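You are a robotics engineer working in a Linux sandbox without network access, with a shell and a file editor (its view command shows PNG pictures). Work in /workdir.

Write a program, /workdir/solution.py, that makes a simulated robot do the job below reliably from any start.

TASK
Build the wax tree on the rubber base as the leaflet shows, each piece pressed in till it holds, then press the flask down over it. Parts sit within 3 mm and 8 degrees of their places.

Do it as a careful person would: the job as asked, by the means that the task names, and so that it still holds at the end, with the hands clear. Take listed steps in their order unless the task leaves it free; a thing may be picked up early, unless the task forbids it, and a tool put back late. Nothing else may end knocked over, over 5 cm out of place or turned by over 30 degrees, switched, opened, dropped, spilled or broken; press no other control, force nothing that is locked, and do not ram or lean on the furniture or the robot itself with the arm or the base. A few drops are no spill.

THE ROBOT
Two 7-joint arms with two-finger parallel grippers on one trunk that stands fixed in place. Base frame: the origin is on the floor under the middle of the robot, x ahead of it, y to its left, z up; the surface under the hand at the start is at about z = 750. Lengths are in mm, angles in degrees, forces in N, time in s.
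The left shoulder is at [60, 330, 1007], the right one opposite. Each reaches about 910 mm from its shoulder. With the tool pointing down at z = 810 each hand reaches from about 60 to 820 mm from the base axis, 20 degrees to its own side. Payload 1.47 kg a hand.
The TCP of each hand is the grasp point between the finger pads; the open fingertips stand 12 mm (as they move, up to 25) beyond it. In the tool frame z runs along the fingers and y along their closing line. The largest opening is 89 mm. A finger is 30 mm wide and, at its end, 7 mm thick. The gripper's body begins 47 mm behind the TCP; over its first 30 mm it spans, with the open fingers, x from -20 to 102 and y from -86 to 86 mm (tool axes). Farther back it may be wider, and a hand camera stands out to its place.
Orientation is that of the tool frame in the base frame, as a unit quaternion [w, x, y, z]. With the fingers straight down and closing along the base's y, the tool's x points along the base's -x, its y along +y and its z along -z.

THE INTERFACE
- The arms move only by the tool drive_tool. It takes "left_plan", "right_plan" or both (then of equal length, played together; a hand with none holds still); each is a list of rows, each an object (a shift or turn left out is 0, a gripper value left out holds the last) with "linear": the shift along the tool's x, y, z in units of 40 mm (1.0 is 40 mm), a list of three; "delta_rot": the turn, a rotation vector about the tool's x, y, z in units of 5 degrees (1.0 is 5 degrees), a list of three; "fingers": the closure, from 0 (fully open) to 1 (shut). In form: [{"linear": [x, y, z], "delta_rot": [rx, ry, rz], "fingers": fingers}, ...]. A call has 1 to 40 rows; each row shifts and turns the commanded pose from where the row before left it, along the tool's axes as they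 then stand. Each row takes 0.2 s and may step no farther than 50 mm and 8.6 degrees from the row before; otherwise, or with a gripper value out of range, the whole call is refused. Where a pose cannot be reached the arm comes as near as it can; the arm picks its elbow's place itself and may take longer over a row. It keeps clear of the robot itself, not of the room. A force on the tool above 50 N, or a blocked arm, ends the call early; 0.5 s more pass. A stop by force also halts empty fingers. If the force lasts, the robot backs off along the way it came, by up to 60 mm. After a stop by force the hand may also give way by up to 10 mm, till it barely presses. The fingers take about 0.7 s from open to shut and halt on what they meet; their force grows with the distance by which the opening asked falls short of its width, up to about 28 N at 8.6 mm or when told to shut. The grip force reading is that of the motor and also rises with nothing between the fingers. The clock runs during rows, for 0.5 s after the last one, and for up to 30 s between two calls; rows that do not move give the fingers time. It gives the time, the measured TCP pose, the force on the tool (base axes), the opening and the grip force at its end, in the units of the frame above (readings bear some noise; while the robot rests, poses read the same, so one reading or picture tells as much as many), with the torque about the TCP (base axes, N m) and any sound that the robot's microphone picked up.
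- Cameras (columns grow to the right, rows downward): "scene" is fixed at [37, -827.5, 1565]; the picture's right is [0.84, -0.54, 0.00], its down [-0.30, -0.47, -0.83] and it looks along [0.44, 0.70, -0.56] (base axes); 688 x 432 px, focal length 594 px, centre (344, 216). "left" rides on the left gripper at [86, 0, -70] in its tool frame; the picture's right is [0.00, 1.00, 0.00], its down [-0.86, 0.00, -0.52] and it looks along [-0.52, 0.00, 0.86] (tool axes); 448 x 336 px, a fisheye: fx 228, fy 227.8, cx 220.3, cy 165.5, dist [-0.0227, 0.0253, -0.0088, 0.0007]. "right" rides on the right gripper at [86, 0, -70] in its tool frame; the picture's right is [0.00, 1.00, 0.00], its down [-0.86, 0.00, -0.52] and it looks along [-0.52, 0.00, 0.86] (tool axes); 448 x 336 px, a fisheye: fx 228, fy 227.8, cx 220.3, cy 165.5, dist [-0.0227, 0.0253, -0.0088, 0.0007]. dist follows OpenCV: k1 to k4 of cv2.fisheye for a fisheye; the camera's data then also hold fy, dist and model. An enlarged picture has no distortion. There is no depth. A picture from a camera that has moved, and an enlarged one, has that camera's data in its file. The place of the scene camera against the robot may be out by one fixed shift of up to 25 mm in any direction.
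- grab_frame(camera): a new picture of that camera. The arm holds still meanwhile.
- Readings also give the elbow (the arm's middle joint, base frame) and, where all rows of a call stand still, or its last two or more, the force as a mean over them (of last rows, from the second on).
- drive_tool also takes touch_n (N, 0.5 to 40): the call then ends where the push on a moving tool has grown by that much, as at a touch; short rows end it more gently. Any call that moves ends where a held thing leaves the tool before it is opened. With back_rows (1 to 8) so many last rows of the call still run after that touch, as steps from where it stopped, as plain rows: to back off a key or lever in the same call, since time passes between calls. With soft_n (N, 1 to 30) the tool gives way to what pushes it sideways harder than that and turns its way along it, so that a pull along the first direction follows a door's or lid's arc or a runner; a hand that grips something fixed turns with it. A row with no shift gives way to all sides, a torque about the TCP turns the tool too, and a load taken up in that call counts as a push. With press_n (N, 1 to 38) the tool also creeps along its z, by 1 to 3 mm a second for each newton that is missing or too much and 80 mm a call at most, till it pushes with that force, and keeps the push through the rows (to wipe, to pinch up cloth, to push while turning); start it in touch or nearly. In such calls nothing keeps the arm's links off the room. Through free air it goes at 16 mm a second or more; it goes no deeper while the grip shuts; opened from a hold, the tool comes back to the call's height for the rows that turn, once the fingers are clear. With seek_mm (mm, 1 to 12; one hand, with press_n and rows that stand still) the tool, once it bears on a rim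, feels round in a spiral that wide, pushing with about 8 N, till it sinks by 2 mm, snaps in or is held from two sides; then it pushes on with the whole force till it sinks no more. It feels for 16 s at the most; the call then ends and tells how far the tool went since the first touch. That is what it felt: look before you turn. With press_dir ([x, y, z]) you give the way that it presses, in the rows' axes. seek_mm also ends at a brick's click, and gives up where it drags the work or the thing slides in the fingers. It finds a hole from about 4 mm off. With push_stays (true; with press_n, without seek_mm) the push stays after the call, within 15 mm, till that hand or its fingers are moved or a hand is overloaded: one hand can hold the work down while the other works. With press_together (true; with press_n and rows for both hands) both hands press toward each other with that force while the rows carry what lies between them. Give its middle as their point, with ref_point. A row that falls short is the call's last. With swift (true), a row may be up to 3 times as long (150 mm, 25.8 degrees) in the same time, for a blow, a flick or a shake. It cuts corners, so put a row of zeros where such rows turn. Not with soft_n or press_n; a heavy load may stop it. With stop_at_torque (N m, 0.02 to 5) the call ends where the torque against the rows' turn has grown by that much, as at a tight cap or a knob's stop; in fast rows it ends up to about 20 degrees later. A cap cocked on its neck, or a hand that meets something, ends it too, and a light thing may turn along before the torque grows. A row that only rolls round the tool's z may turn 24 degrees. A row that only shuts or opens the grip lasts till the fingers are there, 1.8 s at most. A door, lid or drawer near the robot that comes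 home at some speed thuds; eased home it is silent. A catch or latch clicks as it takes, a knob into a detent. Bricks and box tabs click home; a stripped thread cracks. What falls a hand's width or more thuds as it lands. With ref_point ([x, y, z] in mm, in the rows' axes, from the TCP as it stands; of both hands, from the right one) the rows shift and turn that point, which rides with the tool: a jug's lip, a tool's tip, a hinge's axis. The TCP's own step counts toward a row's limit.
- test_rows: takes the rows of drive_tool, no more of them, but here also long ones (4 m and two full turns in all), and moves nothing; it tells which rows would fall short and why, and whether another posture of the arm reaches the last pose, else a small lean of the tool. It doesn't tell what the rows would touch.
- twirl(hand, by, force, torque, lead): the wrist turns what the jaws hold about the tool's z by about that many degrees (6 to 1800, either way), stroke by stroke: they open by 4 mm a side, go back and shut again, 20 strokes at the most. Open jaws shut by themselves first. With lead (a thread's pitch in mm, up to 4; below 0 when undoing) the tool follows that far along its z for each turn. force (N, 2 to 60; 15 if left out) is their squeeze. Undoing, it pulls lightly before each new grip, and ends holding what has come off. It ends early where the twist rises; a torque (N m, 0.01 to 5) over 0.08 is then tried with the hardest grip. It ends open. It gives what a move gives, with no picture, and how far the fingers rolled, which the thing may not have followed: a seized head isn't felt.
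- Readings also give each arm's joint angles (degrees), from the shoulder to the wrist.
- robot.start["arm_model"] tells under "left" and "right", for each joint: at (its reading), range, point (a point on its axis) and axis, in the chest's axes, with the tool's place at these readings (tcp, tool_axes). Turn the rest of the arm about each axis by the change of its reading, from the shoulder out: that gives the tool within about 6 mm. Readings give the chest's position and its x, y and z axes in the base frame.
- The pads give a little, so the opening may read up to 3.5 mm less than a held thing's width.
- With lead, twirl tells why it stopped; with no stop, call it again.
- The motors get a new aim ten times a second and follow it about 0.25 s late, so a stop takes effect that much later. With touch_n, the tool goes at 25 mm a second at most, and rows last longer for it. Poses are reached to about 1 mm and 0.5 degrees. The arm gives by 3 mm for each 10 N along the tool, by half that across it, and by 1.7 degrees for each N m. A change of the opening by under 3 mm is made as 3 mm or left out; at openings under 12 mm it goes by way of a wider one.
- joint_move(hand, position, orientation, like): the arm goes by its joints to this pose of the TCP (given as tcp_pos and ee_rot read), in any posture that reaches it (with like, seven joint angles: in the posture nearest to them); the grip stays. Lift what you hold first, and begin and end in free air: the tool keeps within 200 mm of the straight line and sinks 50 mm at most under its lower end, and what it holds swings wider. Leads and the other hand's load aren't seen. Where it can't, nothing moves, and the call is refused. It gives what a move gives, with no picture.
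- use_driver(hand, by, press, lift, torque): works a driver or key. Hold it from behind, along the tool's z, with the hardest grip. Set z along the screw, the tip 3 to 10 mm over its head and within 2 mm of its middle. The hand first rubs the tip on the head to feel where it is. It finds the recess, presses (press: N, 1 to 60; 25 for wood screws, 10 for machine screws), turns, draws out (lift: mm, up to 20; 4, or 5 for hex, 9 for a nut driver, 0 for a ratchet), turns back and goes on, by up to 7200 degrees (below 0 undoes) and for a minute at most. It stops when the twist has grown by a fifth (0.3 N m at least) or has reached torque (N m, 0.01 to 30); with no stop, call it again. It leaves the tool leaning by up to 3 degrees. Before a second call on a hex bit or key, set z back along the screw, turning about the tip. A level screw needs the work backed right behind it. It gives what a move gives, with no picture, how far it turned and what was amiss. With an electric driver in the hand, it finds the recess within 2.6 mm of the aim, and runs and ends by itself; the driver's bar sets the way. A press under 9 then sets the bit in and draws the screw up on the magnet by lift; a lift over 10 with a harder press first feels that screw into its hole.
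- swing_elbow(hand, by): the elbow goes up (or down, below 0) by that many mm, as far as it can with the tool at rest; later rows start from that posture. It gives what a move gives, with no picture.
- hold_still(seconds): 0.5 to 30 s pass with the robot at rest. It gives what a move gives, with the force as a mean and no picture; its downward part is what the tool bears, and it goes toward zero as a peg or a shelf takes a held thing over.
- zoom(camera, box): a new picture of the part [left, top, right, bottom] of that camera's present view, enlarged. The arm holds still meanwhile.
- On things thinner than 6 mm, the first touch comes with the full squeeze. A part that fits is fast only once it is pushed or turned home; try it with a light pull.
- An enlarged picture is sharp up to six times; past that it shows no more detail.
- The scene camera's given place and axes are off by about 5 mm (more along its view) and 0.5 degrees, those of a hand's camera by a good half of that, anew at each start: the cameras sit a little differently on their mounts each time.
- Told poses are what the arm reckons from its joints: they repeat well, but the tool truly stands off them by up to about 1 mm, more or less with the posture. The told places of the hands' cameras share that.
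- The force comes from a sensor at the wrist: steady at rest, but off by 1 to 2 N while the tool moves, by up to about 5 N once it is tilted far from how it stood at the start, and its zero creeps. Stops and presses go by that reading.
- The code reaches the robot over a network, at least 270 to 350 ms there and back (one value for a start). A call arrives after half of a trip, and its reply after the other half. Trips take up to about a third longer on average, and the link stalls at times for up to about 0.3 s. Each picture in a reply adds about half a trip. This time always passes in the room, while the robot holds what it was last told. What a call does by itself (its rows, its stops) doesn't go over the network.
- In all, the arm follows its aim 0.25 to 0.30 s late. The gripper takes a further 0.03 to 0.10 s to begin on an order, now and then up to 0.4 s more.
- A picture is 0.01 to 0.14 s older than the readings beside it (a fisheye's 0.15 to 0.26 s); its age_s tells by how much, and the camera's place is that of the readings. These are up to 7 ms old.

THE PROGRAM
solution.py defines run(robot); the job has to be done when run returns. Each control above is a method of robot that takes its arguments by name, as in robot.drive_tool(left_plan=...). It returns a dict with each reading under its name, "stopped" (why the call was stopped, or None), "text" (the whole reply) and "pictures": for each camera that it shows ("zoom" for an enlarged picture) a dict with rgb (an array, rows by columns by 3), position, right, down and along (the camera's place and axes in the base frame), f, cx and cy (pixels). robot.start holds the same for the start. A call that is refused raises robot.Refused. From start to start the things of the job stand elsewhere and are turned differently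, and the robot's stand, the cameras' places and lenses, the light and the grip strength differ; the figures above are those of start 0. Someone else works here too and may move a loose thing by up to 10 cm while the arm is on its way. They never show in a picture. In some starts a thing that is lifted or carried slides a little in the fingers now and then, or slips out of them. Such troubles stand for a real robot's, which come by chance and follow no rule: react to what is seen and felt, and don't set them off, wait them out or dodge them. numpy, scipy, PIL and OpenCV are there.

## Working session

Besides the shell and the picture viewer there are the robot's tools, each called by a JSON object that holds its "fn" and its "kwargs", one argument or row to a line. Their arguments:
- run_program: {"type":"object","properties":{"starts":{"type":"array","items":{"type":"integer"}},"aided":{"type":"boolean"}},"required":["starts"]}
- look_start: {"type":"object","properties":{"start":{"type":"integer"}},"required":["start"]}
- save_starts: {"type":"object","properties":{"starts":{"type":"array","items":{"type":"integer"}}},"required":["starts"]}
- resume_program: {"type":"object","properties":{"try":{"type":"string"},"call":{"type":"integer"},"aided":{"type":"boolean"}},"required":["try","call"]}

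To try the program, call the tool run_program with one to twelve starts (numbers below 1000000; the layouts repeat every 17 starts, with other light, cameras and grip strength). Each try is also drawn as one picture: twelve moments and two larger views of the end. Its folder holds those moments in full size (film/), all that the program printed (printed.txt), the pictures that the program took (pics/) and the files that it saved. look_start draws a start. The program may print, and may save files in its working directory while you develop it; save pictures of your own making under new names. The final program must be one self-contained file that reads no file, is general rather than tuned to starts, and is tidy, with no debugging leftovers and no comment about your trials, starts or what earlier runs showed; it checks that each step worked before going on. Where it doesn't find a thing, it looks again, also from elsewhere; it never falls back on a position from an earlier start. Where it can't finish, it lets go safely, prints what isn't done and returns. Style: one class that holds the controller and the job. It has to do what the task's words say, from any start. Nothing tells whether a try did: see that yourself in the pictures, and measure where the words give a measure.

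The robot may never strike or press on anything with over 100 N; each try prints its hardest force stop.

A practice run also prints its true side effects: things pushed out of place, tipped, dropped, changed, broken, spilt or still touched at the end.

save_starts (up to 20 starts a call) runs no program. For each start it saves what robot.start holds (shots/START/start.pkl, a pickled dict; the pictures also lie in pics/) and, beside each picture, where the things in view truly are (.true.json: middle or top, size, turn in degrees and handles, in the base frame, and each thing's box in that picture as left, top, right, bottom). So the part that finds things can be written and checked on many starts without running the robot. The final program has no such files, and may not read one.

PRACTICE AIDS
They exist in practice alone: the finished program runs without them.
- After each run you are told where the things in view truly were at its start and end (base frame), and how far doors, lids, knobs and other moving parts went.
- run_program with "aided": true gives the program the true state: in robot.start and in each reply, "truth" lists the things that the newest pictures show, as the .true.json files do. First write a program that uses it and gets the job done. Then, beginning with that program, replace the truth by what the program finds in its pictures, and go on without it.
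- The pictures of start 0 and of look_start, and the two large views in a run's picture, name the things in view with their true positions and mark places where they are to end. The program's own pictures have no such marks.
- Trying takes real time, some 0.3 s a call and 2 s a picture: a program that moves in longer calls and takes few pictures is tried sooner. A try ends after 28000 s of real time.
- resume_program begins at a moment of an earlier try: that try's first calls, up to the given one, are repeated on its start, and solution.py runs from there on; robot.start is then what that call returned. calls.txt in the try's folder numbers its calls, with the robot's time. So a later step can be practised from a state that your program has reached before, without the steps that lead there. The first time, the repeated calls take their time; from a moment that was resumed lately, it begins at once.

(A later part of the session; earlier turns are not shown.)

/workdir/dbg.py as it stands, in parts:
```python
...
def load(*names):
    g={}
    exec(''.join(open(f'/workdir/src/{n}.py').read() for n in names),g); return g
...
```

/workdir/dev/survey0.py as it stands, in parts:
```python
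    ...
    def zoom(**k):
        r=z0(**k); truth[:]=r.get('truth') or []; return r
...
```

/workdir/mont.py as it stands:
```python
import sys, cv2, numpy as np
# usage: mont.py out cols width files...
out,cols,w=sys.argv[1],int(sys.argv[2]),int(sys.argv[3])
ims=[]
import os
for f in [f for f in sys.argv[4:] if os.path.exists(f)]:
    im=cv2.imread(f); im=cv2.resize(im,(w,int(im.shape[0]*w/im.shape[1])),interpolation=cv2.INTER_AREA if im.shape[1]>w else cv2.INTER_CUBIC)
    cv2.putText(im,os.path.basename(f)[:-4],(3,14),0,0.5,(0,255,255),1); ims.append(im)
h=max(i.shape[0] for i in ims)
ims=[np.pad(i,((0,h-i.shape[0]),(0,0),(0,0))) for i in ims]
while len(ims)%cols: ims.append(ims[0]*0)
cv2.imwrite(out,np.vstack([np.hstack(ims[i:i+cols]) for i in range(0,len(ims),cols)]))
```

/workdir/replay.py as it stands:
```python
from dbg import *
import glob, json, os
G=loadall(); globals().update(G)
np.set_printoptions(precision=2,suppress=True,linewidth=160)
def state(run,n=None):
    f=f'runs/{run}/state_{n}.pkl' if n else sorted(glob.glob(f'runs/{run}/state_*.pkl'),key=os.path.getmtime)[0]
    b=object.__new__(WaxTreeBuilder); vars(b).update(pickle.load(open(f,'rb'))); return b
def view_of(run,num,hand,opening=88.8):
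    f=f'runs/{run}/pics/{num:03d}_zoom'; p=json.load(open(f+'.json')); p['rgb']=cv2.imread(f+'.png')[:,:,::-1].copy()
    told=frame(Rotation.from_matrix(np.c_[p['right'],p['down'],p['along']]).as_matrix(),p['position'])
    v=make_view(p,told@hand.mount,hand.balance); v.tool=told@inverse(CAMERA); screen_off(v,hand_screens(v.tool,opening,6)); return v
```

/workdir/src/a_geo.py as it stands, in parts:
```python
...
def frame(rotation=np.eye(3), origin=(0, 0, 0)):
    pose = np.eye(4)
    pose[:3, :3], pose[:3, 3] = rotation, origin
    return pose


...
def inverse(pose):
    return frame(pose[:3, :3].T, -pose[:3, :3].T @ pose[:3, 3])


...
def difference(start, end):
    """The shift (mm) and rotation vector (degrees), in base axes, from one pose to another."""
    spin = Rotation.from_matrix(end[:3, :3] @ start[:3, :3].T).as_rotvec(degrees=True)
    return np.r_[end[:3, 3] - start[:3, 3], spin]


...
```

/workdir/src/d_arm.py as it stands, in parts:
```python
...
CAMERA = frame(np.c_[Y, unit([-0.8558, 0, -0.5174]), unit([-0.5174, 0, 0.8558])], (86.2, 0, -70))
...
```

View /workdir/v/m.jpg

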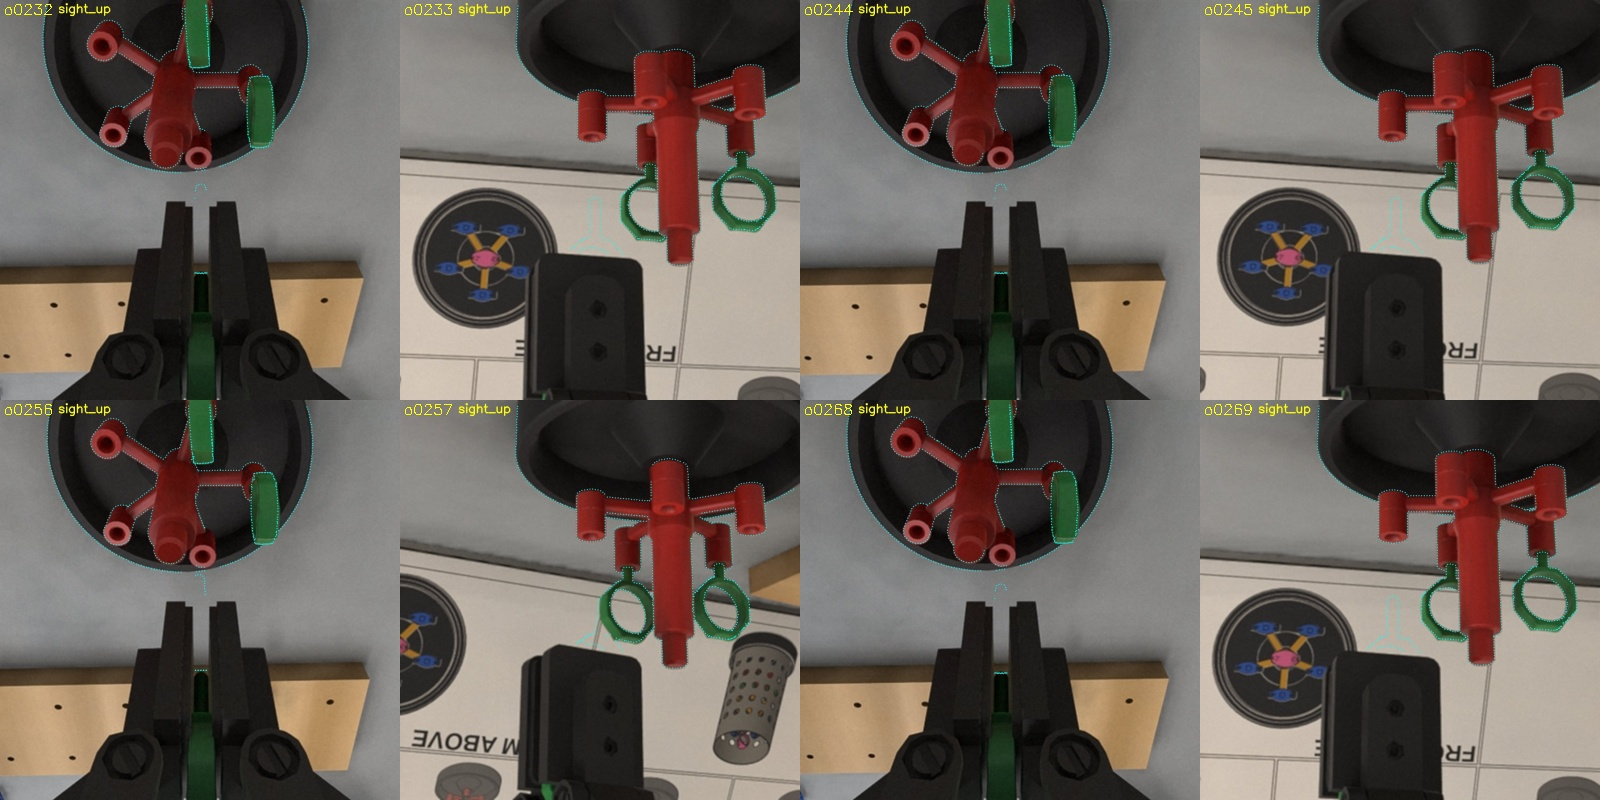

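```bash
cd /workdir; awk -F'[][ ]' '$2>=371 && $2<=562' runs/042_start33/log.txt | cut -c1-175 | grep -v "tree_stays\|watch\|=== \|recover\|move " | head -90; sed -n '376,380p;405,409p' runs/042_start33/log2.txt | grep -v guess;  grep "^72[3-7] \|^73[5-9] " runs/042_start30/log2.txt; awk -F'[][ ]' '$2>=715 && $2<=760' runs/042_start30/log.txt | cut -c1-175 | grep "route\|fit\|touch"
```

```text
[371 790] locate  band [527.9  51.8 753. ] tilt 86 s0.89 m0.99 (3s)
[371 790] route  band seat 6 grasps right room 3.7 6.0 ease 13 z[ 1.  -0.  -0.1] take[ 39  39   0  93   0  46 -81] put[  26   59   40  100 -137   92  138] (4s)
[378 808]   fit sight_thing | m0.90 n294 s249 0.6 -2.7 -1.2 -0.0 -1.9 -0.2
[380 814]  pick !! False r [523.9  57.4 822.9] o27.5 F[-1.   0.  -0.5] (7s)
[385 821] locate  band [ 535.1 -192.2  758.2] tilt 68 s0.93 m1.00 (4s)
[385 821] route  band drag left [-16.7  36.3   0. ] (0s)
[392 843]   lower False l [ 539.6 -211.6  788.2] o0.0 F[-1.9 -0.7  0.9] (2s)
[394 848]  drag True l [ 522.7 -176.9  818.9] o0.0 F[-1.7 -0.7  1.1] (9s)
[400 860] locate  band [ 529.9 -184.2  753. ] tilt 86 s0.86 m0.98 (5s)
[400 860] route  band seat 6 grasps right room 3.7 6.0 ease 13 z[ 1.  -0.  -0.1] take[ 17  22   0 122   0  35 -33] put[  26   59   39  100 -137   92  138] (4s)
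[405 872]   fit sight_thing | m0.91 n295 s253 -0.0 -0.4 -1.3 -2.1 -1.5 -0.3
[407 875]   fit sight_thing | m0.84 n277 s212 -0.1 -0.3 -0.7 0.0 0.1 0.2
[409 879]  pick !! False r [ 536.3 -176.7  809.3] o27.5 F[-0.9  0.  -0.6] (7s)
[416 892] locate  band [527.1  51.2 752.8] tilt 88 s0.84 m0.98 (5s)
[416 892] route  band seat 6 grasps right room 3.7 6.0 ease 15 z[ 1.  -0.2 -0.1] take[ 41  39   0  92  -7  48 -74] put[ 90  65 -42  86 -64  49 136] (3s)
[423 908]   fit sight_thing | m0.92 n287 s252 1.7 -2.3 -1.5 0.6 0.2 0.0
[425 914]  pick !! False r [523.   60.8 823.8] o27.5 F[-0.7 -0.1 -0.3] (6s)
[430 922] locate  band [ 530.2 -183.6  752.8] tilt 88 s0.81 m0.98 (4s)
[430 922] route  band seat 6 grasps right room 3.7 4.2 ease 11 z[ 1.  -0.2 -0. ] take[ 17  22   0 122   0  35 -33] put[  35   67   39   85 -128  102  134] (3s)
[436 936]   fit sight_thing | m0.86 n295 s235 -0.5 -0.9 -1.0 0.3 -1.1 -0.3
[438 941]  pick !! False r [ 535.2 -176.6  822.1] o27.5 F[-0.8  0.  -0.3] (6s)
[444 952] locate  band [527.5  50.5 752.9] tilt 86 s0.87 m0.99 (4s)
[444 952] route  band drag left [-20.  -34.6   0. ] (2s)
[449 969]    touch row 33
[449 969]   lower True l [522.6  61.9 777.4] o0.0 F[-0.3 -1.3 -0.4] (2s)
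[451 975]  drag True l [502.8  27.8 807.7] o0.0 F[-0.3 -1.  -0.7] (7s)
[456 982] locate  band [508.   17.9 752.8] tilt 88 s0.88 m0.99 (3s)
[456 982] route  band seat 6 grasps right room 3.7 4.0 ease 11 z[ 1.  -0.2 -0. ] take[ 38  33   0 104   0  42 -86] put[  34   67   39   85 -128  102  134] (3s)
[463 998]   fit sight_thing | m0.91 n291 s254 1.5 -1.7 -1.2 0.5 0.7 -0.1
[465 1001]   fit sight_thing | m0.89 n275 s230 0.0 -0.4 -1.4 -0.1 -0.1 -0.1
[467 1006]  pick !! False r [504.1  24.7 809.2] o27.5 F[-0.8  0.  -0.4] (8s)
[473 1018] locate  band [507.8  18.3 752.8] tilt 88 s0.82 m0.95 (5s)
[473 1018] route  band seat 6 grasps left room 3.7 1.6 ease 11 z[ 0.7  0.7 -0.1] take[ 75  35 -43 115  42  38 128] put[ 86  55 -45 109 -55  58 141] (3s)
[480 1036]   fit sight_thing | m0.92 n303 s268 0.5 1.2 0.4 0.2 0.3 0.5
[482 1039]   fit sight_thing | m0.90 n288 s244 -0.2 0.0 0.1 -0.2 -0.2 0.1
[484 1045]    touch row 10
[484 1045]   lower True l [502.5  27.6 775.7] o27.5 F[-0.7 -0.2  0.8] (1s)
[485 1046]  pick True l [502.5  27.6 776.1] o20.5 F[-0.5 -0.2  1. ] (9s)
[487 1049]   fit examine | m0.68 n222 s114 0.5 0.1 0.6 -0.2 -0.4 0.0
[487 1049]  lift True l [502.3  28.1 800.3] o20.5 F[-0.5  0.   0.1] (2s)
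[493 1064]   fit sight_up | m0.94 n235 s212 0.2 -0.5 0.0 -0.0 0.0 0.7 | m0.92 n103 s91 0.5 0.1 0.6 -0.8 -1.4 -1.4
[495 1067]   fit sight_up | m0.93 n376 s334 0.3 0.3 0.1 -0.0 0.0 -0.1 | m0.88 n145 s118 0.9 0.1 0.3 -0.1 -0.9 -1.7
[497 1070]   fit sight_up | m0.92 n374 s329 -0.1 0.0 0.1 -0.0 0.0 -0.1 | m0.85 n168 s129 1.0 -0.0 0.2 -0.0 -0.4 -1.0
[499 1072]   fit sight_up | m0.91 n365 s317 0.1 -0.2 0.1 -0.0 0.0 -0.0 | m0.84 n160 s121 1.0 -0.0 0.2 0.1 -0.0 -1.2
[501 1078]   lower False l [566.7 122.2 823.4] o20.5 F[-4.6 -2.   0.1] tip[-22.5  16.   46.1] (2s)
[502 1078]   fit sight_up | m0.95 n374 s344 -0.2 0.2 0.1 -0.0 0.0 -1.1 | m0.85 n144 s112 1.1 -0.1 0.0 -0.2 0.7 -0.3
[502 1078]   sits True l [567.  122.1 823.9] o20.5 F[-4.6 -2.   0.1] tip[-22.5  15.7  46.8] (0s)
[502 1078]  insert True l [567.  122.1 823.9] o20.5 F[-4.6 -2.   0.1] (17s)
[505 1082]  fit sight_thing | m0.91 n738 s644 0.2 -0.0 0.1 -0.0 0.0 0.1 | m0.98 n168 s162 -0.2 0.1 0.2 0.2 0.4 0.9
[505 1082]  still_seated True  (0s)
[505 1082] locate  band [583.4 138.7 812.1] tilt 0 s0.00 m0.98 (0s)
[505 1082] route  band home 6 grasps left room 3.5 3.5 ease 25 z[-0. -0. -1.] take[ 19  24   0 106   0  49 -23] put[ 19  24   0 106   0  49 -70] (1s)
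[511 1094]   fit sight_thing | m0.83 n812 s611 -0.4 -0.8 0.0 -0.0 -0.1 0.0 | m0.95 n129 s118 -0.0 -0.3 -0.0 0.1 -1.1 -1.5
[513 1097]   fit sight_thing | m0.83 n778 s580 0.0 0.3 -0.1 -0.1 -0.1 0.2 | m0.89 n131 s110 0.1 0.4 0.1 -1.1 -0.7 1.6
[515 1101]  pick True l [579.6 140.9 841. ] o5.9 F[-0.2  0.5  0. ] (8s)
[516 1104]  twist True l [583.  142.6 841.1] o5.9 F[-0.4  0.  -0.1] (3s)
[517 1106]   heard: snap 15.0 [('heard', 'snap')]
[517 1106]  press None l [582.3 144.2 838.4] o5.9 F[-7.9  3.8 15.5] tip[-21.2  15.9  42.4] (3s)
[520 1110]  fit sight_thing | m0.87 n767 s623 0.2 -0.6 -0.1 -0.1 0.0 -1.6 | m0.99 n111 s110 0.4 -0.4 -0.1 -0.0 1.1 -0.1
[527 1125] locate  band [ 530.  -183.6  752.8] tilt 88 s0.79 m0.95 (6s)
[527 1125] route  band drag left [-10.4  38.6   0. ] (2s)
[534 1149]    touch row 33
[534 1149]   lower True l [ 537.5 -172.8  777. ] o0.0 F[ 0.6  0.  -1.7] (3s)
[536 1155]  drag True l [ 526.6 -134.8  806.8] o0.0 F[ 0.5  0.2 -2.3] (14s)
[538 1160]  heard: thud  [('heard', 'thud')]
[543 1165] locate  band [480.6 -11.  771.9] tilt 0 s0.64 m0.91 (10s)
[543 1165] route  band home 7 grasps left room 3.5 3.5 ease 25 z[-0. -0. -1.] take[ 38  26   0 110   0  42  50] put[ 23  27   0 102   0  50 -68] (2s)
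[550 1181]   fit sight_thing | m0.10 n156 s-56 0.8 2.3 -4.4 -2.2 4.8 11.1
[550 1181]  pick !! False l [483.9  -9.8 845.8] o12.8 F[-0.3  0.1  0. ] (6s)
[555 1190] locate  band [474.7  -3.  752.9] tilt 87 s0.51 m0.67 (4s)
[555 1190] route  band seat 7 grasps right room 2.2 0.6 ease 22 z[ 1.   0.2 -0.1] take[ 41  29   0 110  -8  41 -67] put[  57   40   -4  111 -129   61  115] (1s)
[562 1207]   fit sight_thing | m0.81 n316 s224 3.4 -0.7 15.1 -28.6 10.2 2.8
[562 1207]  pick !! False r [470.8  13.8 819.3] o27.3 F[-0.9 -0.1 -0.2] (7s)
[562 1207] !! ERROR snags
[562 1207] END
321 drive_tool l [572.6, 109.7, 990.7] o12.8 F[-0.6, 0.5, 0.0] M[-0.05, -0.09, 0.01] 
322 joint_move l [526.6, -39.0, 994.9] o12.8 F[-2.2, -0.7, 1.4] M[0.03, -0.2, -0.02] 
323 drive_tool l [572.7, -93.0, 964.6] o12.8 F[-2.0, -0.9, 0.9] M[0.06, -0.21, -0.01] 
324 drive_tool l [572.4, -94.2, 965.1] o88.9 F[-1.9, -0.9, 1.1] M[0.06, -0.19, -0.01] 
325 zoom 
723 zoom 
724 drive_tool r [701.5, -147.3, 790.8] o27.5 F[0.1, -0.8, -0.5] M[0.1, 0.03, 0.0] 
725 zoom 
726 drive_tool r [701.7, -146.8, 790.6] o27.5 F[0.2, -1.0, -0.2] M[0.13, 0.04, 0.0] 
727 drive_tool r [701.3, -146.6, 820.6] o27.5 F[-0.5, -0.7, -1.0] M[0.1, -0.05, 0.0] 
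735 drive_tool r [598.9, -175.7, 976.8] o27.5 F[-0.5, -0.6, -1.2] M[0.06, -0.05, -0.01] 
736 drive_tool r [700.9, -145.6, 820.5] o27.5 F[-0.5, -1.0, -1.2] M[0.13, -0.05, -0.01] 
737 zoom 
738 drive_tool r [702.4, -146.9, 792.6] o27.5 F[-0.5, -0.5, -0.4] M[0.06, -0.03, -0.01] 
739 drive_tool r [702.2, -147.0, 822.6] o27.5 F[-0.6, -0.7, -1.4] M[0.09, -0.06, -0.01] 
[718 1399] route  signet seat 13 grasps right room 3.5 1.9 ease 17 z[ 1.   0.2 -0.1] take[15 52  0 71  0 56 92] put[  53   49   -1   86 -127   50  135] (2s)
[723 1412]   fit sight_thing | m0.99 n285 s280 -0.2 2.0 -0.5 2.1 0.9 -0.0
[725 1415]   fit sight_thing | m1.00 n269 s268 0.1 0.3 -1.1 -0.3 -0.3 0.2
[726 1417]   touch row 3 
[732 1427] route  signet seat 13 grasps right room 3.5 1.9 ease 17 z[ 1.   0.2 -0.1] take[15 51  0 71  0 56 92] put[  52   49   -1   86 -128   50  135] (2s)
[737 1437]   fit sight_thing | m0.99 n290 s286 0.3 0.3 -0.9 2.3 0.6 -0.1
[738 1441]   touch row 9 
[744 1450] route  signet drag left [  0. 100.   0.] (6s)
[751 1475]    touch row 27
[759 1490] route  signet drag left [  0. 100.   0.] (6s)
```

```bash
cd /workdir; f(){ awk -v a=$2 -v b=$3 '$1>=a && $1<=b && $2!="zoom"' runs/$1/log2.txt | cut -c1-100; echo; }; f 042_start33 224 231; f 042_start33 334 341; f 042_start33 376 380; f 042_start33 403 409; f 042_start31 171 180; awk -F'[][ ]' '$2>=160 && $2<=182' runs/042_start31/log.txt | grep "route\|pick"; grep -h "route  band home" runs/042_start33/log.txt | cut -c1-150
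```

```text
224 drive_tool l [564.7, -31.0, 800.4] o5.9 F[-0.6, 0.0, 0.3] M[0.0, -0.1, 0.0] 
225 drive_tool l [565.2, -31.2, 825.3] o5.9 F[-0.7, 0.1, 0.3] M[-0.01, -0.11, 0.0] 
226 drive_tool l [510.4, 8.0, 1011.1] o4.8 F[-0.5, 0.0, 0.2] M[0.0, -0.09, 0.0] 
227 joint_move l [574.6, 108.5, 1010.3] o4.8 F[-0.7, 0.1, 0.1] M[-0.02, -0.1, 0.0] 
229 drive_tool l [612.3, 94.8, 868.0] o4.8 F[-0.5, 0.1, 0.3] M[0.0, -0.09, 0.0] 
230 joint_move r [441.8, 51.6, 993.1] o88.9 F[-0.2, -1.0, -1.3] M[0.16, -0.14, 0.09] 
231 drive_tool r [441.1, 52.7, 919.9] o88.9 F[-0.3, -1.1, -1.3] M[0.17, -0.15, 0.09] 

334 drive_tool l [604.5, -68.3, 800.5] o5.9 F[-0.5, 0.3, -0.1] M[-0.04, -0.08, 0.02] 
335 drive_tool l [604.7, -68.3, 824.9] o5.9 F[-0.1, 0.4, 0.0] M[-0.05, -0.02, 0.0] 
336 drive_tool l [524.2, -12.0, 1008.7] o5.5 F[-0.1, 0.2, -0.1] M[-0.02, -0.02, 0.0] 
337 joint_move l [583.3, 143.9, 1010.2] o5.5 F[-0.6, 0.5, 0.1] M[-0.06, -0.1, 0.02] 
339 drive_tool l [580.1, 142.0, 867.4] o5.5 F[-0.7, 0.3, 0.3] M[-0.03, -0.1, 0.0] 
340 joint_move r [408.9, 91.8, 992.8] o88.9 F[-0.4, -0.9, -1.6] M[0.15, -0.18, 0.08] 
341 drive_tool r [409.7, 90.8, 920.7] o88.9 F[-0.6, -1.1, -1.2] M[0.17, -0.16, 0.09] 

376 drive_tool r [489.8, 28.8, 977.3] o27.5 F[-0.6, 0.1, -0.4] M[-0.01, -0.07, 0.0] 
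377 drive_tool r [524.3, 57.7, 819.6] o27.5 F[-0.6, 0.0, -0.5] M[0.0, -0.08, 0.0] 
379 drive_tool r [524.5, 57.9, 792.5] o27.5 F[-1.1, 0.1, -0.3] M[-0.02, -0.15, 0.01] 
380 drive_tool r [523.9, 57.4, 822.9] o27.5 F[-1.0, 0.0, -0.5] M[-0.01, -0.14, 0.0] 

403 drive_tool r [534.1, -178.5, 976.9] o27.5 F[-1.1, 0.0, -0.4] M[-0.01, -0.16, 0.0] 
404 drive_tool r [534.3, -178.8, 819.9] o27.5 F[-1.2, 0.0, -0.3] M[0.0, -0.17, 0.0] 
406 drive_tool r [535.5, -177.0, 791.8] o27.5 F[-0.9, 0.1, 0.0] M[-0.03, -0.12, 0.01] 
408 drive_tool r [535.8, -177.0, 779.6] o27.5 F[-0.8, 0.1, -0.1] M[-0.03, -0.11, 0.0] 
409 drive_tool r [536.3, -176.7, 809.3] o27.5 F[-0.9, 0.0, -0.6] M[-0.02, -0.12, 0.0] 

171 drive_tool l [479.5, 54.3, 800.6] o12.4 F[-0.4, 0.0, 0.1] M[0.0, -0.05, 0.0] 
172 drive_tool l [479.6, 54.3, 800.7] o6.0 F[-0.1, -0.2, 0.3] M[0.02, -0.07, 0.0] 
173 drive_tool l [479.8, 53.7, 825.9] o6.0 F[-0.3, -0.2, 0.0] M[0.02, -0.03, -0.01] 
174 drive_tool l [479.8, 54.3, 1011.4] o4.8 F[-0.4, -0.1, -0.1] M[0.0, -0.05, 0.0] 
175 joint_move l [596.5, 168.2, 1010.6] o4.8 F[-0.2, -0.4, -0.2] M[0.06, -0.01, -0.01] 
177 drive_tool l [675.1, 143.0, 867.8] o4.8 F[-0.2, 0.2, 0.1] M[-0.03, -0.02, -0.01] 
178 joint_move r [522.9, 56.7, 993.1] o88.8 F[-0.2, -0.1, 0.5] M[0.05, -0.03, -0.01] 
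179 drive_tool r [523.9, 55.4, 920.3] o88.8 F[-0.3, 0.1, 0.1] M[0.03, -0.07, -0.02] 

[162 296] route  band home 3 grasps left room 3.5 0.9 ease 25 z[ 0. -0. -1.] take[ 33  20   0 120   0  39 -57] put[ 16  41   0  78   0  59 -72] (1s)
[172 314]  pick True l [479.6  54.3 800.7] o6.0 F[-0.1 -0.2  0.3] (6s)
[135 268] route  band home 3 grasps left room 3.5 0.9 ease 25 z[ 0. -0. -1.] take[ 40  28   0 107  -1  43 -48] put[ 19  33   0  91   0  54 -68] (1s)
[175 343] route  band home 4 grasps left room 3.5 5.0 ease 25 z[ 0.  0. -1.] take[ 42  38  -2  90   1  50 129] put[ 17  28   0 100   0  51 109] (1s)
[215 421] route  band home 5 grasps left room 3.5 5.2 ease 25 z[-0.  0. -1.] take[ 35  39   0  88   0  51 125] put[ 23  32   0  93   0  53 113] (1s)
[285 598] route  band home 5 grasps left room 3.5 5.2 ease 25 z[ 0.  0. -1.] take[ 31  53   0  63   0  62 -59] put[ 23  32   0  93   0  53 112] (1s)
[325 684] route  band home 6 grasps left room 3.5 3.5 ease 25 z[-0.  0. -1.] take[ 36  51   0  67   0  60 -53] put[ 19  24   0 106   0  49 -69] (1s)
[505 1082] route  band home 6 grasps left room 3.5 3.5 ease 25 z[-0. -0. -1.] take[ 19  24   0 106   0  49 -23] put[ 19  24   0 106   0  49 -70] (1s)
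[543 1165] route  band home 7 grasps left room 3.5 3.5 ease 25 z[-0. -0. -1.] take[ 38  26   0 110   0  42  50] put[ 23  27   0 102   0  50 -68] (2s)
```

```bash
cd /workdir; cat > /tmp/t.py <<'EOF'
from replay import *
import re,sys
for run in ['042_start33','042_start30','042_start31','042_start34','042_start35']:
    L=[l.split() for l in open(f'runs/{run}/log2.txt') if l[0].isdigit()]
    lines=[l for l in open(f'runs/{run}/log2.txt') if l[0].isdigit()]
    pics=sorted(glob.glob(f'runs/{run}/pics/*zoom.json'), key=lambda f:int(os.path.basename(f).split('_')[0]))
    zs=[i for i,l in enumerate(L) if l[1]=='zoom']
    out={'l':[], 'r':[]}
    for i,f in zip(zs,pics):
        if L[i-1][1]=='zoom': continue
        p=json.load(open(f)); told=frame(Rotation.from_matrix(np.c_[p['right'],p['down'],p['along']]).as_matrix(),p['position']); T=told@inverse(CAMERA)
        pos=np.array(eval(re.search(r'\[.*?\]',lines[i-1]).group(0)))
        d=T[:3,3]-pos
        if np.linalg.norm(d)<10: out[L[i-1][2]].append(d@T[:3,:3])
    for h in out: print(run,h,len(out[h]),np.mean(out[h],0),np.std(out[h],0))
EOF
PYTHONPATH=.:$PYTHONPATH python3 /tmp/t.py
```

```text
042_start33 l 85 [0.08 0.19 0.08] [0.35 0.26 0.32]
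042_start33 r 17 [-1.48  0.18  1.98] [0.24 0.6  0.29]
042_start30 l 178 [ 0.01 -0.06  0.03] [0.28 0.28 0.26]
042_start30 r 30 [ 0.08 -0.36  0.32] [0.44 0.43 0.36]
042_start31 l 175 [0.17 0.11 0.05] [0.23 0.24 0.23]
042_start31 r 39 [-0.04  0.22 -0.18] [0.32 0.34 0.27]
042_start34 l 184 [0.1  0.02 0.05] [0.36 0.32 0.3 ]
042_start34 r 11 [-0.51  0.23 -0.31] [0.36 0.39 0.32]
042_start35 l 179 [ 0.13 -0.04  0.14] [0.26 0.35 0.28]
042_start35 r 13 [0.08 0.1  0.24] [0.56 0.35 0.32]
```

```bash
cd /workdir; ls shots | tr '\n' ' '; cat > /tmp/t.py <<'EOF'
from replay import *
for f in sorted(glob.glob('shots/*/start.pkl'), key=lambda f:int(f.split('/')[1])):
    s=pickle.load(open(f,'rb')); o=[]
    for h in ('left','right'):
        p=s['pictures'][h]; told=frame(Rotation.from_matrix(np.c_[p['right'],p['down'],p['along']]).as_matrix(),p['position'])
        T=frame(Rotation.from_quat(np.roll(s[f'{h}_ee_rot'],-1)).as_matrix(), s[f'{h}_tcp_pos'])
        o.append(difference(CAMERA, inverse(T)@told))
    print(f.split('/')[1], *o)
EOF
PYTHONPATH=.:$PYTHONPATH python3 /tmp/t.py; for i in 000_left 000_right; do cat runs/042_start33/pics/$i.json | tr -d ' \n' | cut -c1-400; echo; done; head -8 runs/042_start33/log2.txt
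```

```text
0 1 10 11 12 13 14 15 16 2 3 4 5 6 7 8 9 0 [-0.2  -0.36 -0.2   0.    0.   -0.02] [ 0.1  -0.4   0.2  -0.01  0.   -0.02]
1 [ 0.5  -0.4   0.2  -0.03 -0.02 -0.06] [ 0.8  -0.6   0.2   0.03 -0.04 -0.1 ]
2 [-0.1  -0.21  0.3  -0.07  0.09 -0.08] [-0.3   0.03  0.1   0.    0.13 -0.01]
3 [-0.44 -0.06 -0.07  0.09  0.1  -0.05] [ 0.2  -0.77  0.2  -0.02 -0.03  0.02]
4 [ 0.1   0.2   0.   -0.   -0.02  0.03] [-0.1   0.5   0.1  -0.01 -0.07  0.01]
5 [ 0.22  0.2  -0.05  0.03  0.03 -0.13] [ 0.56  0.43  0.23  0.05 -0.02 -0.14]
6 [-0.34  0.06 -0.07 -0.04  0.01 -0.  ] [-0.1  -0.74 -0.1  -0.07 -0.01 -0.08]
7 [0.52 0.23 0.25 0.06 0.08 0.  ] [ 0.54  0.96 -0.03  0.04  0.1   0.01]
8 [ 0.64 -0.1   0.07 -0.02 -0.06 -0.01] [0.7  0.5  0.2  0.04 0.05 0.07]
9 [ 0.16  0.61 -0.07  0.06 -0.02  0.1 ] [-0.7   0.1   0.   -0.   -0.02  0.1 ]
10 [ 0.24 -0.37  0.07 -0.07 -0.01 -0.05] [ 0.9  -0.46  0.5  -0.11 -0.    0.01]
11 [-0.3  -0.2   0.   -0.06  0.06  0.04] [ 0.1  -0.7   0.1  -0.06  0.04  0.1 ]
12 [ 0.3   0.2   0.   -0.08 -0.05  0.07] [ 1.7  -0.78  0.9  -0.05 -0.09  0.03]
13 [-0.2   0.37  0.   -0.02 -0.03 -0.05] [-0.2   0.43  0.   -0.05 -0.06 -0.08]
14 [ 0.2  -0.1   0.1  -0.03 -0.04  0.01] [ 0.7   0.1   0.    0.02 -0.03  0.04]
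15 [-0.34 -0.26  0.03  0.12 -0.01 -0.05] [ 0.46 -0.63  0.03  0.13 -0.   -0.05]
16 [ 0.4   0.06 -0.    0.01  0.1  -0.06] [ 0.64  0.5   0.27  0.08 -0.01  0.02]
{"position":[340.8,178.7,1111.8],"right":[-0.0007,1.0,0.0004],"down":[0.8567,0.0003,0.5158],"along":[0.5158,0.0007,-0.8567],"f":228.0,"cx":220.3,"cy":165.5,"fy":227.8,"dist":[-0.0227,0.0253,-0.0088,0.0007],"model":"fisheye","age_s":0.239}

{"position":[314.1,-235.2,1164.8],"right":[-0.0007,1.0,-0.0012],"down":[0.8563,0.0013,0.5165],"along":[0.5165,-0.0007,-0.8563],"f":228.0,"cx":220.3,"cy":165.5,"fy":227.8,"dist":[-0.0227,0.0253,-0.0088,0.0007],"model":"fisheye","age_s":0.198}

1 joint_move l [330.0, 340.0, 1025.2] o88.9 F[0.1, -0.1, 0.0] M[0.02, 0.0, 0.0] 
2 drive_tool l [330.0, 369.7, 1025.2] o88.9 F[-0.1, 0.1, -0.1] M[-0.01, -0.03, 0.0] 
3 joint_move r [587.9, -179.9, 983.5] o88.9 F[-0.3, -0.5, -0.8] M[0.06, -0.1, 0.05] 
4 drive_tool r [587.9, -179.9, 974.2] o88.9 F[0.3, -0.9, -0.7] M[0.11, -0.01, 0.08] 
5 zoom 
6 drive_tool r [587.9, -179.9, 974.2] o19.6 F[0.3, -0.7, -0.6] M[0.09, -0.02, 0.06] 
7 zoom 
8 drive_tool r [587.9, -179.9, 974.2] o88.9 F[0.2, -1.0, -0.6] M[0.12, -0.01, 0.09] 
```

{"fn": "save_starts", "kwargs": {
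  "starts": [33,34,30]
}}

```text
shots/33: start.pkl, pics/000_scene.true.json, pics/000_right.true.json, pics/000_left.true.json
shots/34: start.pkl, pics/000_scene.true.json, pics/000_right.true.json, pics/000_left.true.json
shots/30: start.pkl, pics/000_scene.true.json, pics/000_right.true.json, pics/000_left.true.json
```

```bash
cd /workdir; PYTHONPATH=.:$PYTHONPATH python3 /tmp/t.py | tail -3; cat > /tmp/t2.py <<'EOF'
from replay import *
import re,sys
for run in ['042_start33']:
    lines=[l for l in open(f'runs/{run}/log2.txt') if l[0].isdigit()]; L=[l.split() for l in lines]
    pics=sorted(glob.glob(f'runs/{run}/pics/*zoom.json'), key=lambda f:int(os.path.basename(f).split('_')[0]))
    zs=[i for i,l in enumerate(L) if l[1]=='zoom']
    for i,f in zip(zs,pics):
        j=i-1
        if L[j][1]=='zoom' or L[j][2]!='r': continue
        p=json.load(open(f)); told=frame(Rotation.from_matrix(np.c_[p['right'],p['down'],p['along']]).as_matrix(),p['position']); T=told@inverse(CAMERA)
        pos=np.array(eval(re.search(r'\[.*?\]',lines[j]).group(0)))
        d=T[:3,3]-pos
        print(L[i][0], pos, d, d@T[:3,:3])
b=state('042_start33',42)
for h in b.hands: print(difference(np.eye(4),h.mount), difference(CAMERA, CAMERA@h.mount))
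EOF
PYTHONPATH=.:$PYTHONPATH python3 /tmp/t2.py
```

```text
30 [-0.1   0.2  -0.1   0.01  0.03 -0.02] [-0.2   0.6   0.2   0.04 -0.04 -0.01]
33 [ 0.04 -0.16 -0.03  0.09 -0.01 -0.04] [-0.9  -0.6   2.2   0.07  0.06 -0.04]
34 [ 0.12 -0.3  -0.05  0.08  0.12  0.08] [ 0.86 -0.27  0.63  0.06  0.05  0.09]
5 [ 587.9 -179.9  974.2] [ 0.32 -0.88 -2.61] [-1.2   0.88  2.34]
7 [ 587.9 -179.9  974.2] [ 0.34 -0.88 -2.51] [-1.13  0.87  2.27]
9 [ 587.9 -179.9  974.2] [ 0.34 -0.88 -2.51] [-1.13  0.88  2.27]
14 [ 386.4 -180.4  988.8] [-0.61 -0.75 -2.46] [-1.27  0.75  2.19]
112 [449.4  33.5 915.6] [149.17  91.22 -52.19] [  53.58 -159.83   69.86]
152 [476.2  36.8 920.2] [152.77  88.47 -52.5 ] [ 83.15 155.72  52.54]
192 [457.7  62.1 920.6] [153.06  91.14 -52.32] [ 87.37 155.26  52.25]
232 [441.1  52.7 919.9] [171.38  41.97 -51.98] [ 44.38 170.48  52.94]
244 [440.7  53.4 920.6] [171.45  40.68 -51.98] [ 42.44 170.86  52.55]
256 [458.5   9.3 920.1] [152.95  83.91 -52.4 ] [ 86.72 151.13  53.1 ]
268 [441.2  50.9 920.1] [170.28  41.95 -52.19] [ 44.74 169.54  52.29]
302 [440.6  52.7 920.4] [170.59  40.91 -53.03] [ 43.97 170.02  52.42]
342 [409.7  90.8 920.7] [170.44  50.62 -53.19] [ -48.58 -170.9    53.62]
378 [524.3  57.7 819.6] [ 0.53 -1.71 -2.24] [-1.73 -0.42  2.24]
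385 [ 518.  -237.2  965.3] [-0.19 -0.4  -2.57] [-1.67 -0.2   2.  ]
400 [ 484.9 -175.8  964.7] [-0.17 -0.86 -2.01] [-1.53  0.67  1.42]
405 [ 534.3 -178.8  819.9] [-0.35 -1.38 -2.27] [-1.3   0.58  2.27]
407 [ 535.5 -177.   791.8] [-0.75 -1.61 -1.95] [-1.73  0.43  1.95]
423 [521.3  58.8 820.9] [ 0.91 -1.85 -2.12] [-1.8  -0.19  2.33]
430 [ 563.4 -202.7  965.5] [-0.23 -0.75 -2.32] [-1.35 -0.76  1.9 ]
436 [ 534.6 -178.5  820.5] [-0.55 -1.62 -1.51] [-1.61  0.59  1.52]
463 [504.3  23.5 820. ] [ 0.76 -1.65 -1.7 ] [-1.79 -0.31  1.69]
465 [504.9  23.7 791.7] [ 0.65 -1.74 -1.94] [-1.79 -0.44  1.95]
527 [ 562.  -203.2  965.9] [-0.15 -0.89 -2.28] [-1.45 -0.86  1.78]
542 [ 486.5 -164.2  965.1] [ 0.32 -0.7  -2.3 ] [-1.25  0.76  1.94]
562 [470.2  15.3 820.8] [ 0.59 -1.54 -1.47] [-1.48 -0.12  1.63]
[-0.09  1.82  1.14  0.    0.    0.  ] [-2.15 -0.09  0.03  0.    0.    0.  ]
[ 1.    0.5  -6.74  0.    0.    0.  ] [ 3.06  1.   -6.03  0.    0.    0.  ]
```

```bash
cd /workdir; g(){ awk -F'[][ ]' -v a=$2 -v b=$3 '$2>=a && $2<=b' runs/$1/log.txt | grep -v "tree_stays\|watch\|=== \|recover" | cut -c1-175; echo; }; f(){ awk -v a=$2 -v b=$3 '$1>=a && $1<=b && $2!="zoom"' runs/$1/log2.txt | cut -c1-100; echo; }; g 042_start31 108 160; f 042_start31 132 139; g 042_start31 712 750; f 042_start31 718 723
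```

```text
[111 207]   fit sight_thing | m0.97 n349 s336 -0.3 -0.4 -0.6 0.0 0.0 -0.0
[113 210]   fit sight_thing | m0.98 n317 s310 0.1 -0.0 0.2 -0.1 0.1 -0.1
[115 214]  pick True l [628.5 421.8 804.6] o12.8 F[-0.1  0.   0.3] (6s)
[117 216]   fit examine | m0.99 n216 s212 -0.5 0.0 -0.1 0.4 1.1 0.2
[117 216]  lift True l [628.5 421.6 829.5] o12.8 F[-0.4 -0.2  0.1] (2s)
[125 234]   fit sight_up | m0.85 n476 s389 0.3 -0.3 0.3 0.0 -0.0 0.2 | m0.92 n435 s399 -0.5 -0.0 0.1 0.0 1.2 0.0
[128 237]   fit sight_up | m0.86 n465 s414 -0.3 0.1 0.2 0.0 -0.0 0.0 | m0.74 n602 s466 -0.4 -0.2 0.3 0.4 0.3 0.2
[131 240]   fit sight_up | m0.84 n461 s404 0.2 -0.2 0.1 0.1 -0.0 -0.0 | m0.76 n643 s475 0.2 0.0 -0.1 -0.1 -0.1 -0.1
[133 246]    touch row 11
[133 246]   lower True l [645.1 145.8 842.8] o12.8 F[-0.8  0.   0.3] tip[-0.1  0.5 45.4] (1s)
[135 246]   fit sight_up | m0.82 n401 s356 0.1 0.2 0.4 0.0 0.0 0.0 | m0.72 n620 s464 -0.0 0.0 -0.1 0.2 -0.1 0.0
[135 246]   sits True l [645.5 145.5 842.9] o12.8 F[-0.8  0.   0.3] tip[ 0.1  0.2 45.3] (0s)
[135 246]  insert True l [645.5 145.5 842.9] o12.8 F[-0.8  0.   0.3] (18s)
[137 252]  press None l [651.2 145.  834.5] o12.8 F[-9.8  3.8 32. ] tip[ 7.2 -0.5 37.1] !! no snap (4s)
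[140 256]  fit sight_thing | m0.87 n158 s126 -0.9 -0.4 0.2 -0.0 0.0 0.0 | m0.85 n155 s120 -1.4 -0.3 0.2 -0.2 -0.7 0.2
[140 256] move !! False l [638.  145.7 837.7] o16.4 F[-0.4 -0.2 -0.3] (33s)
[140 256]  still_seated True  (0s)
[140 256] locate  red tier [648.3 144.8 816.9] tilt 0 s0.00 m0.85 (0s)
[140 256] route  red tier home 2 grasps left room 5.0 6.0 ease 20 z[-0. -0. -1.] take[ -14   45   43   86  -33   61 -130] put[ -14   45   43   87  -33   61 -130] (1s)
[148 274]   fit sight_thing | m0.98 n224 s216 -0.5 0.2 0.1 -0.0 -0.0 0.4 | m0.86 n277 s220 -1.1 -0.2 0.2 -0.6 0.5 -0.3
[150 277]   fit sight_thing | m1.00 n181 s181 -0.2 0.2 0.1 -0.0 -0.0 0.0 | m0.89 n236 s196 -0.8 -0.1 0.1 -0.5 0.7 0.6
[152 281]  pick True l [648.1 145.9 836.4] o12.8 F[-0.3 -0.5  0.3] (9s)
[153 282]  twist True l [648.1 145.9 836.5] o12.8 F[-0.1 -0.6  0.3] (1s)
[154 284]   heard: snap 24.0 [('heard', 'snap')]
[154 284]  press None l [650.7 144.8 834.8] o12.8 F[-8.6  3.6 24.8] tip[ 2.6 -0.4 37. ] (1s)
[157 289]  fit sight_thing | m1.00 n179 s179 2.1 -0.3 0.2 -0.0 -0.0 0.0 | m0.84 n223 s170 0.9 -0.5 0.2 -0.1 0.6 0.3
[157 289] move True l [647.8 145.6 848.2] o16.8 F[-0.4 -0.2  0.1] (13s)

132 drive_tool l [645.5, 145.7, 847.0] o12.8 F[-0.4, -0.1, -0.2] M[0.02, -0.05, -0.01] 
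133 drive_tool l [645.1, 145.8, 842.8] o12.8 F[-0.8, 0.0, 0.3] M[0.02, -0.04, -0.01] 
136 drive_tool l [650.2, 145.6, 836.1] o12.8 F[-3.9, 2.1, 19.6] M[0.11, -0.04, 0.01] 24.0
137 drive_tool l [651.2, 145.0, 834.5] o12.8 F[-9.8, 3.8, 32.0] M[0.23, 0.05, 0.01] 32.4000000000000
138 drive_tool l [652.5, 144.8, 838.5] o16.4 F[-0.6, -0.2, -0.3] M[0.02, -0.09, -0.01] 
139 drive_tool l [637.5, 146.1, 837.5] o16.4 F[-0.4, -0.2, -0.3] M[0.03, -0.06, 0.0] 

[716 1372] locate  signet [551.6 -94.9 753.6] tilt 84 s0.78 m0.94 (7s)
[716 1372] route  signet drag left [49.5 49.5  0. ] (9s)
[722 1393]   !! stopped drive_tool stopped in row 7 (left hand): the force on the tool passed its limit at 50 N (the readings are from after the stop); the commanded pose is n
[722 1393]  drag !! False l [557.6 -84.6 848.6] o0.0 F[-0.5  0.7  2.8] (9s)
[722 1393] move !! False l [557.6 -84.6 848.6] o0.0 F[-0.5  0.7  2.8] (9s)
[727 1401] locate  signet [645.9 -77.5 753.8] tilt 83 s0.89 m0.99 (5s)
[727 1401] route  signet seat 11 grasps left room 3.5 2.4 ease 12 z[ 0.8  0.6 -0.1] take[34 66  0 45  0 68  2] put[ 78  55 -46 101 -64  53 138] (5s)
[732 1415]   fit sight_thing | m1.00 n287 s286 -0.4 0.9 0.3 1.0 1.3 0.0
[734 1418]   fit sight_thing | m0.99 n268 s265 -0.1 0.1 -0.4 -0.0 0.1 -0.1
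[736 1423]    touch row 8 
[736 1423]   lower True l [643.7 -75.4 776.2] o27.6 F[-1.3 -0.3  0.9] (1s)
[737 1424]  pick True l [643.8 -75.3 776.4] o20.0 F[-0.9 -0.1  0.7] (8s)
[739 1426]   fit examine | m0.93 n249 s224 -0.8 -0.1 0.4 0.5 0.2 0.1
[739 1426]  lift True l [644.3 -75.5 801.1] o20.0 F[-1.1 -0.5  0. ] (2s)
[745 1442]   fit sight_up | m0.94 n377 s342 -0.3 0.4 -0.1 -0.0 -0.0 -0.8 | m0.91 n105 s92 -0.6 -0.0 0.2 -0.2 0.7 -1.8
[747 1444]   fit sight_up | m0.92 n571 s500 0.1 0.3 -0.2 -0.0 -0.0 -0.0 | m0.86 n170 s134 -0.8 -0.1 0.4 0.4 -0.1 2.0
[749 1446]   fit sight_up | m0.91 n603 s519 0.2 -0.1 -0.1 -0.0 -0.0 -0.1 | m0.85 n187 s145 -0.9 -0.1 0.5 0.9 -0.0 1.9

718 joint_move r [241.1, -559.7, 1024.8] o88.8 F[-0.4, 0.8, 0.0] M[-0.13, -0.05, 0.03] 
719 drive_tool r [238.9, -559.9, 1024.7] o88.8 F[-0.2, 0.7, 0.1] M[-0.12, -0.02, 0.03] 
720 joint_move l [538.6, -77.6, 994.1] o13.6 F[-1.2, -0.1, 0.6] M[0.04, -0.15, 0.14] 
721 drive_tool l [538.6, -77.3, 994.1] o0.0 F[-1.1, -0.1, 0.4] M[0.03, -0.14, 0.13] 
722 drive_tool l [557.6, -84.6, 848.6] o0.0 F[-0.5, 0.7, 2.8] M[0.02, -0.14, 0.13] 
723 drive_tool l [540.9, -77.6, 993.2] o0.0 F[-1.4, -0.2, 0.6] M[0.07, -0.17, 0.14] 
```

```bash
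cd /workdir; for r in runs/02[2-9]_* runs/042_*; do [ -f $r/log.txt ] || continue; awk -v r=$(basename $r) '/ route  /{k=$4" "$5} /fit sight_thing/{last=$0} /pick !! False/{ if (last ~ /\| m0\.[0-2]/) print r, $1, k }' $r/log.txt; done | tr '\n' ';'; echo; for r in runs/02[2-9]_* runs/042_*; do [ -f $r/log.txt ] && echo -n "$(basename $r):$(grep -c search_tree $r/log.txt) "; done; python3 mont.py v/m.jpg 3 500 runs/042_start30/film/0[45678]_*.png runs/042_start30/film/09*.png
```

```text
023_start4 [286 band home;023_start4 [296 band home;025_start17 [193 band seat;025_start19 [721 signet seat;028_start19 [761 flask home;028_start20 [173 red tier;028_start22 [796 flask home;028_start23 [637 signet seat;029_start26 [706 signet seat;029_start26 [716 signet seat;029_start26 [726 signet seat;029_start26 [736 signet seat;029_start26 [746 signet seat;029_start26 [756 signet seat;029_start26 [766 signet seat;029_start26 [776 signet seat;029_start27 [856 signet seat;029_start27 [866 signet seat;029_start29 [347 yellow tier;042_start32 [51 stem seat;042_start33 [550 band home;042_start34 [51 stem seat;
022_start1:11 022_start2:3 022_start3:0 023_start1:6 023_start4:1 023_start5:6 024_start1:0 024_start5:0 025_start17:3 025_start18:3 025_start19:0 025_start22:0 026_start0:0 026_start1:0 026_start2:0 027_start1:0 027_start3:0 028_start19:0 028_start20:1 028_start22:0 028_start23:0 029_start24:0 029_start25:0 029_start26:0 029_start27:1 029_start28:0 029_start29:0 042_start30:0 042_start31:0 042_start32:0 042_start33:0 042_start34:0 042_start35:0 
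```

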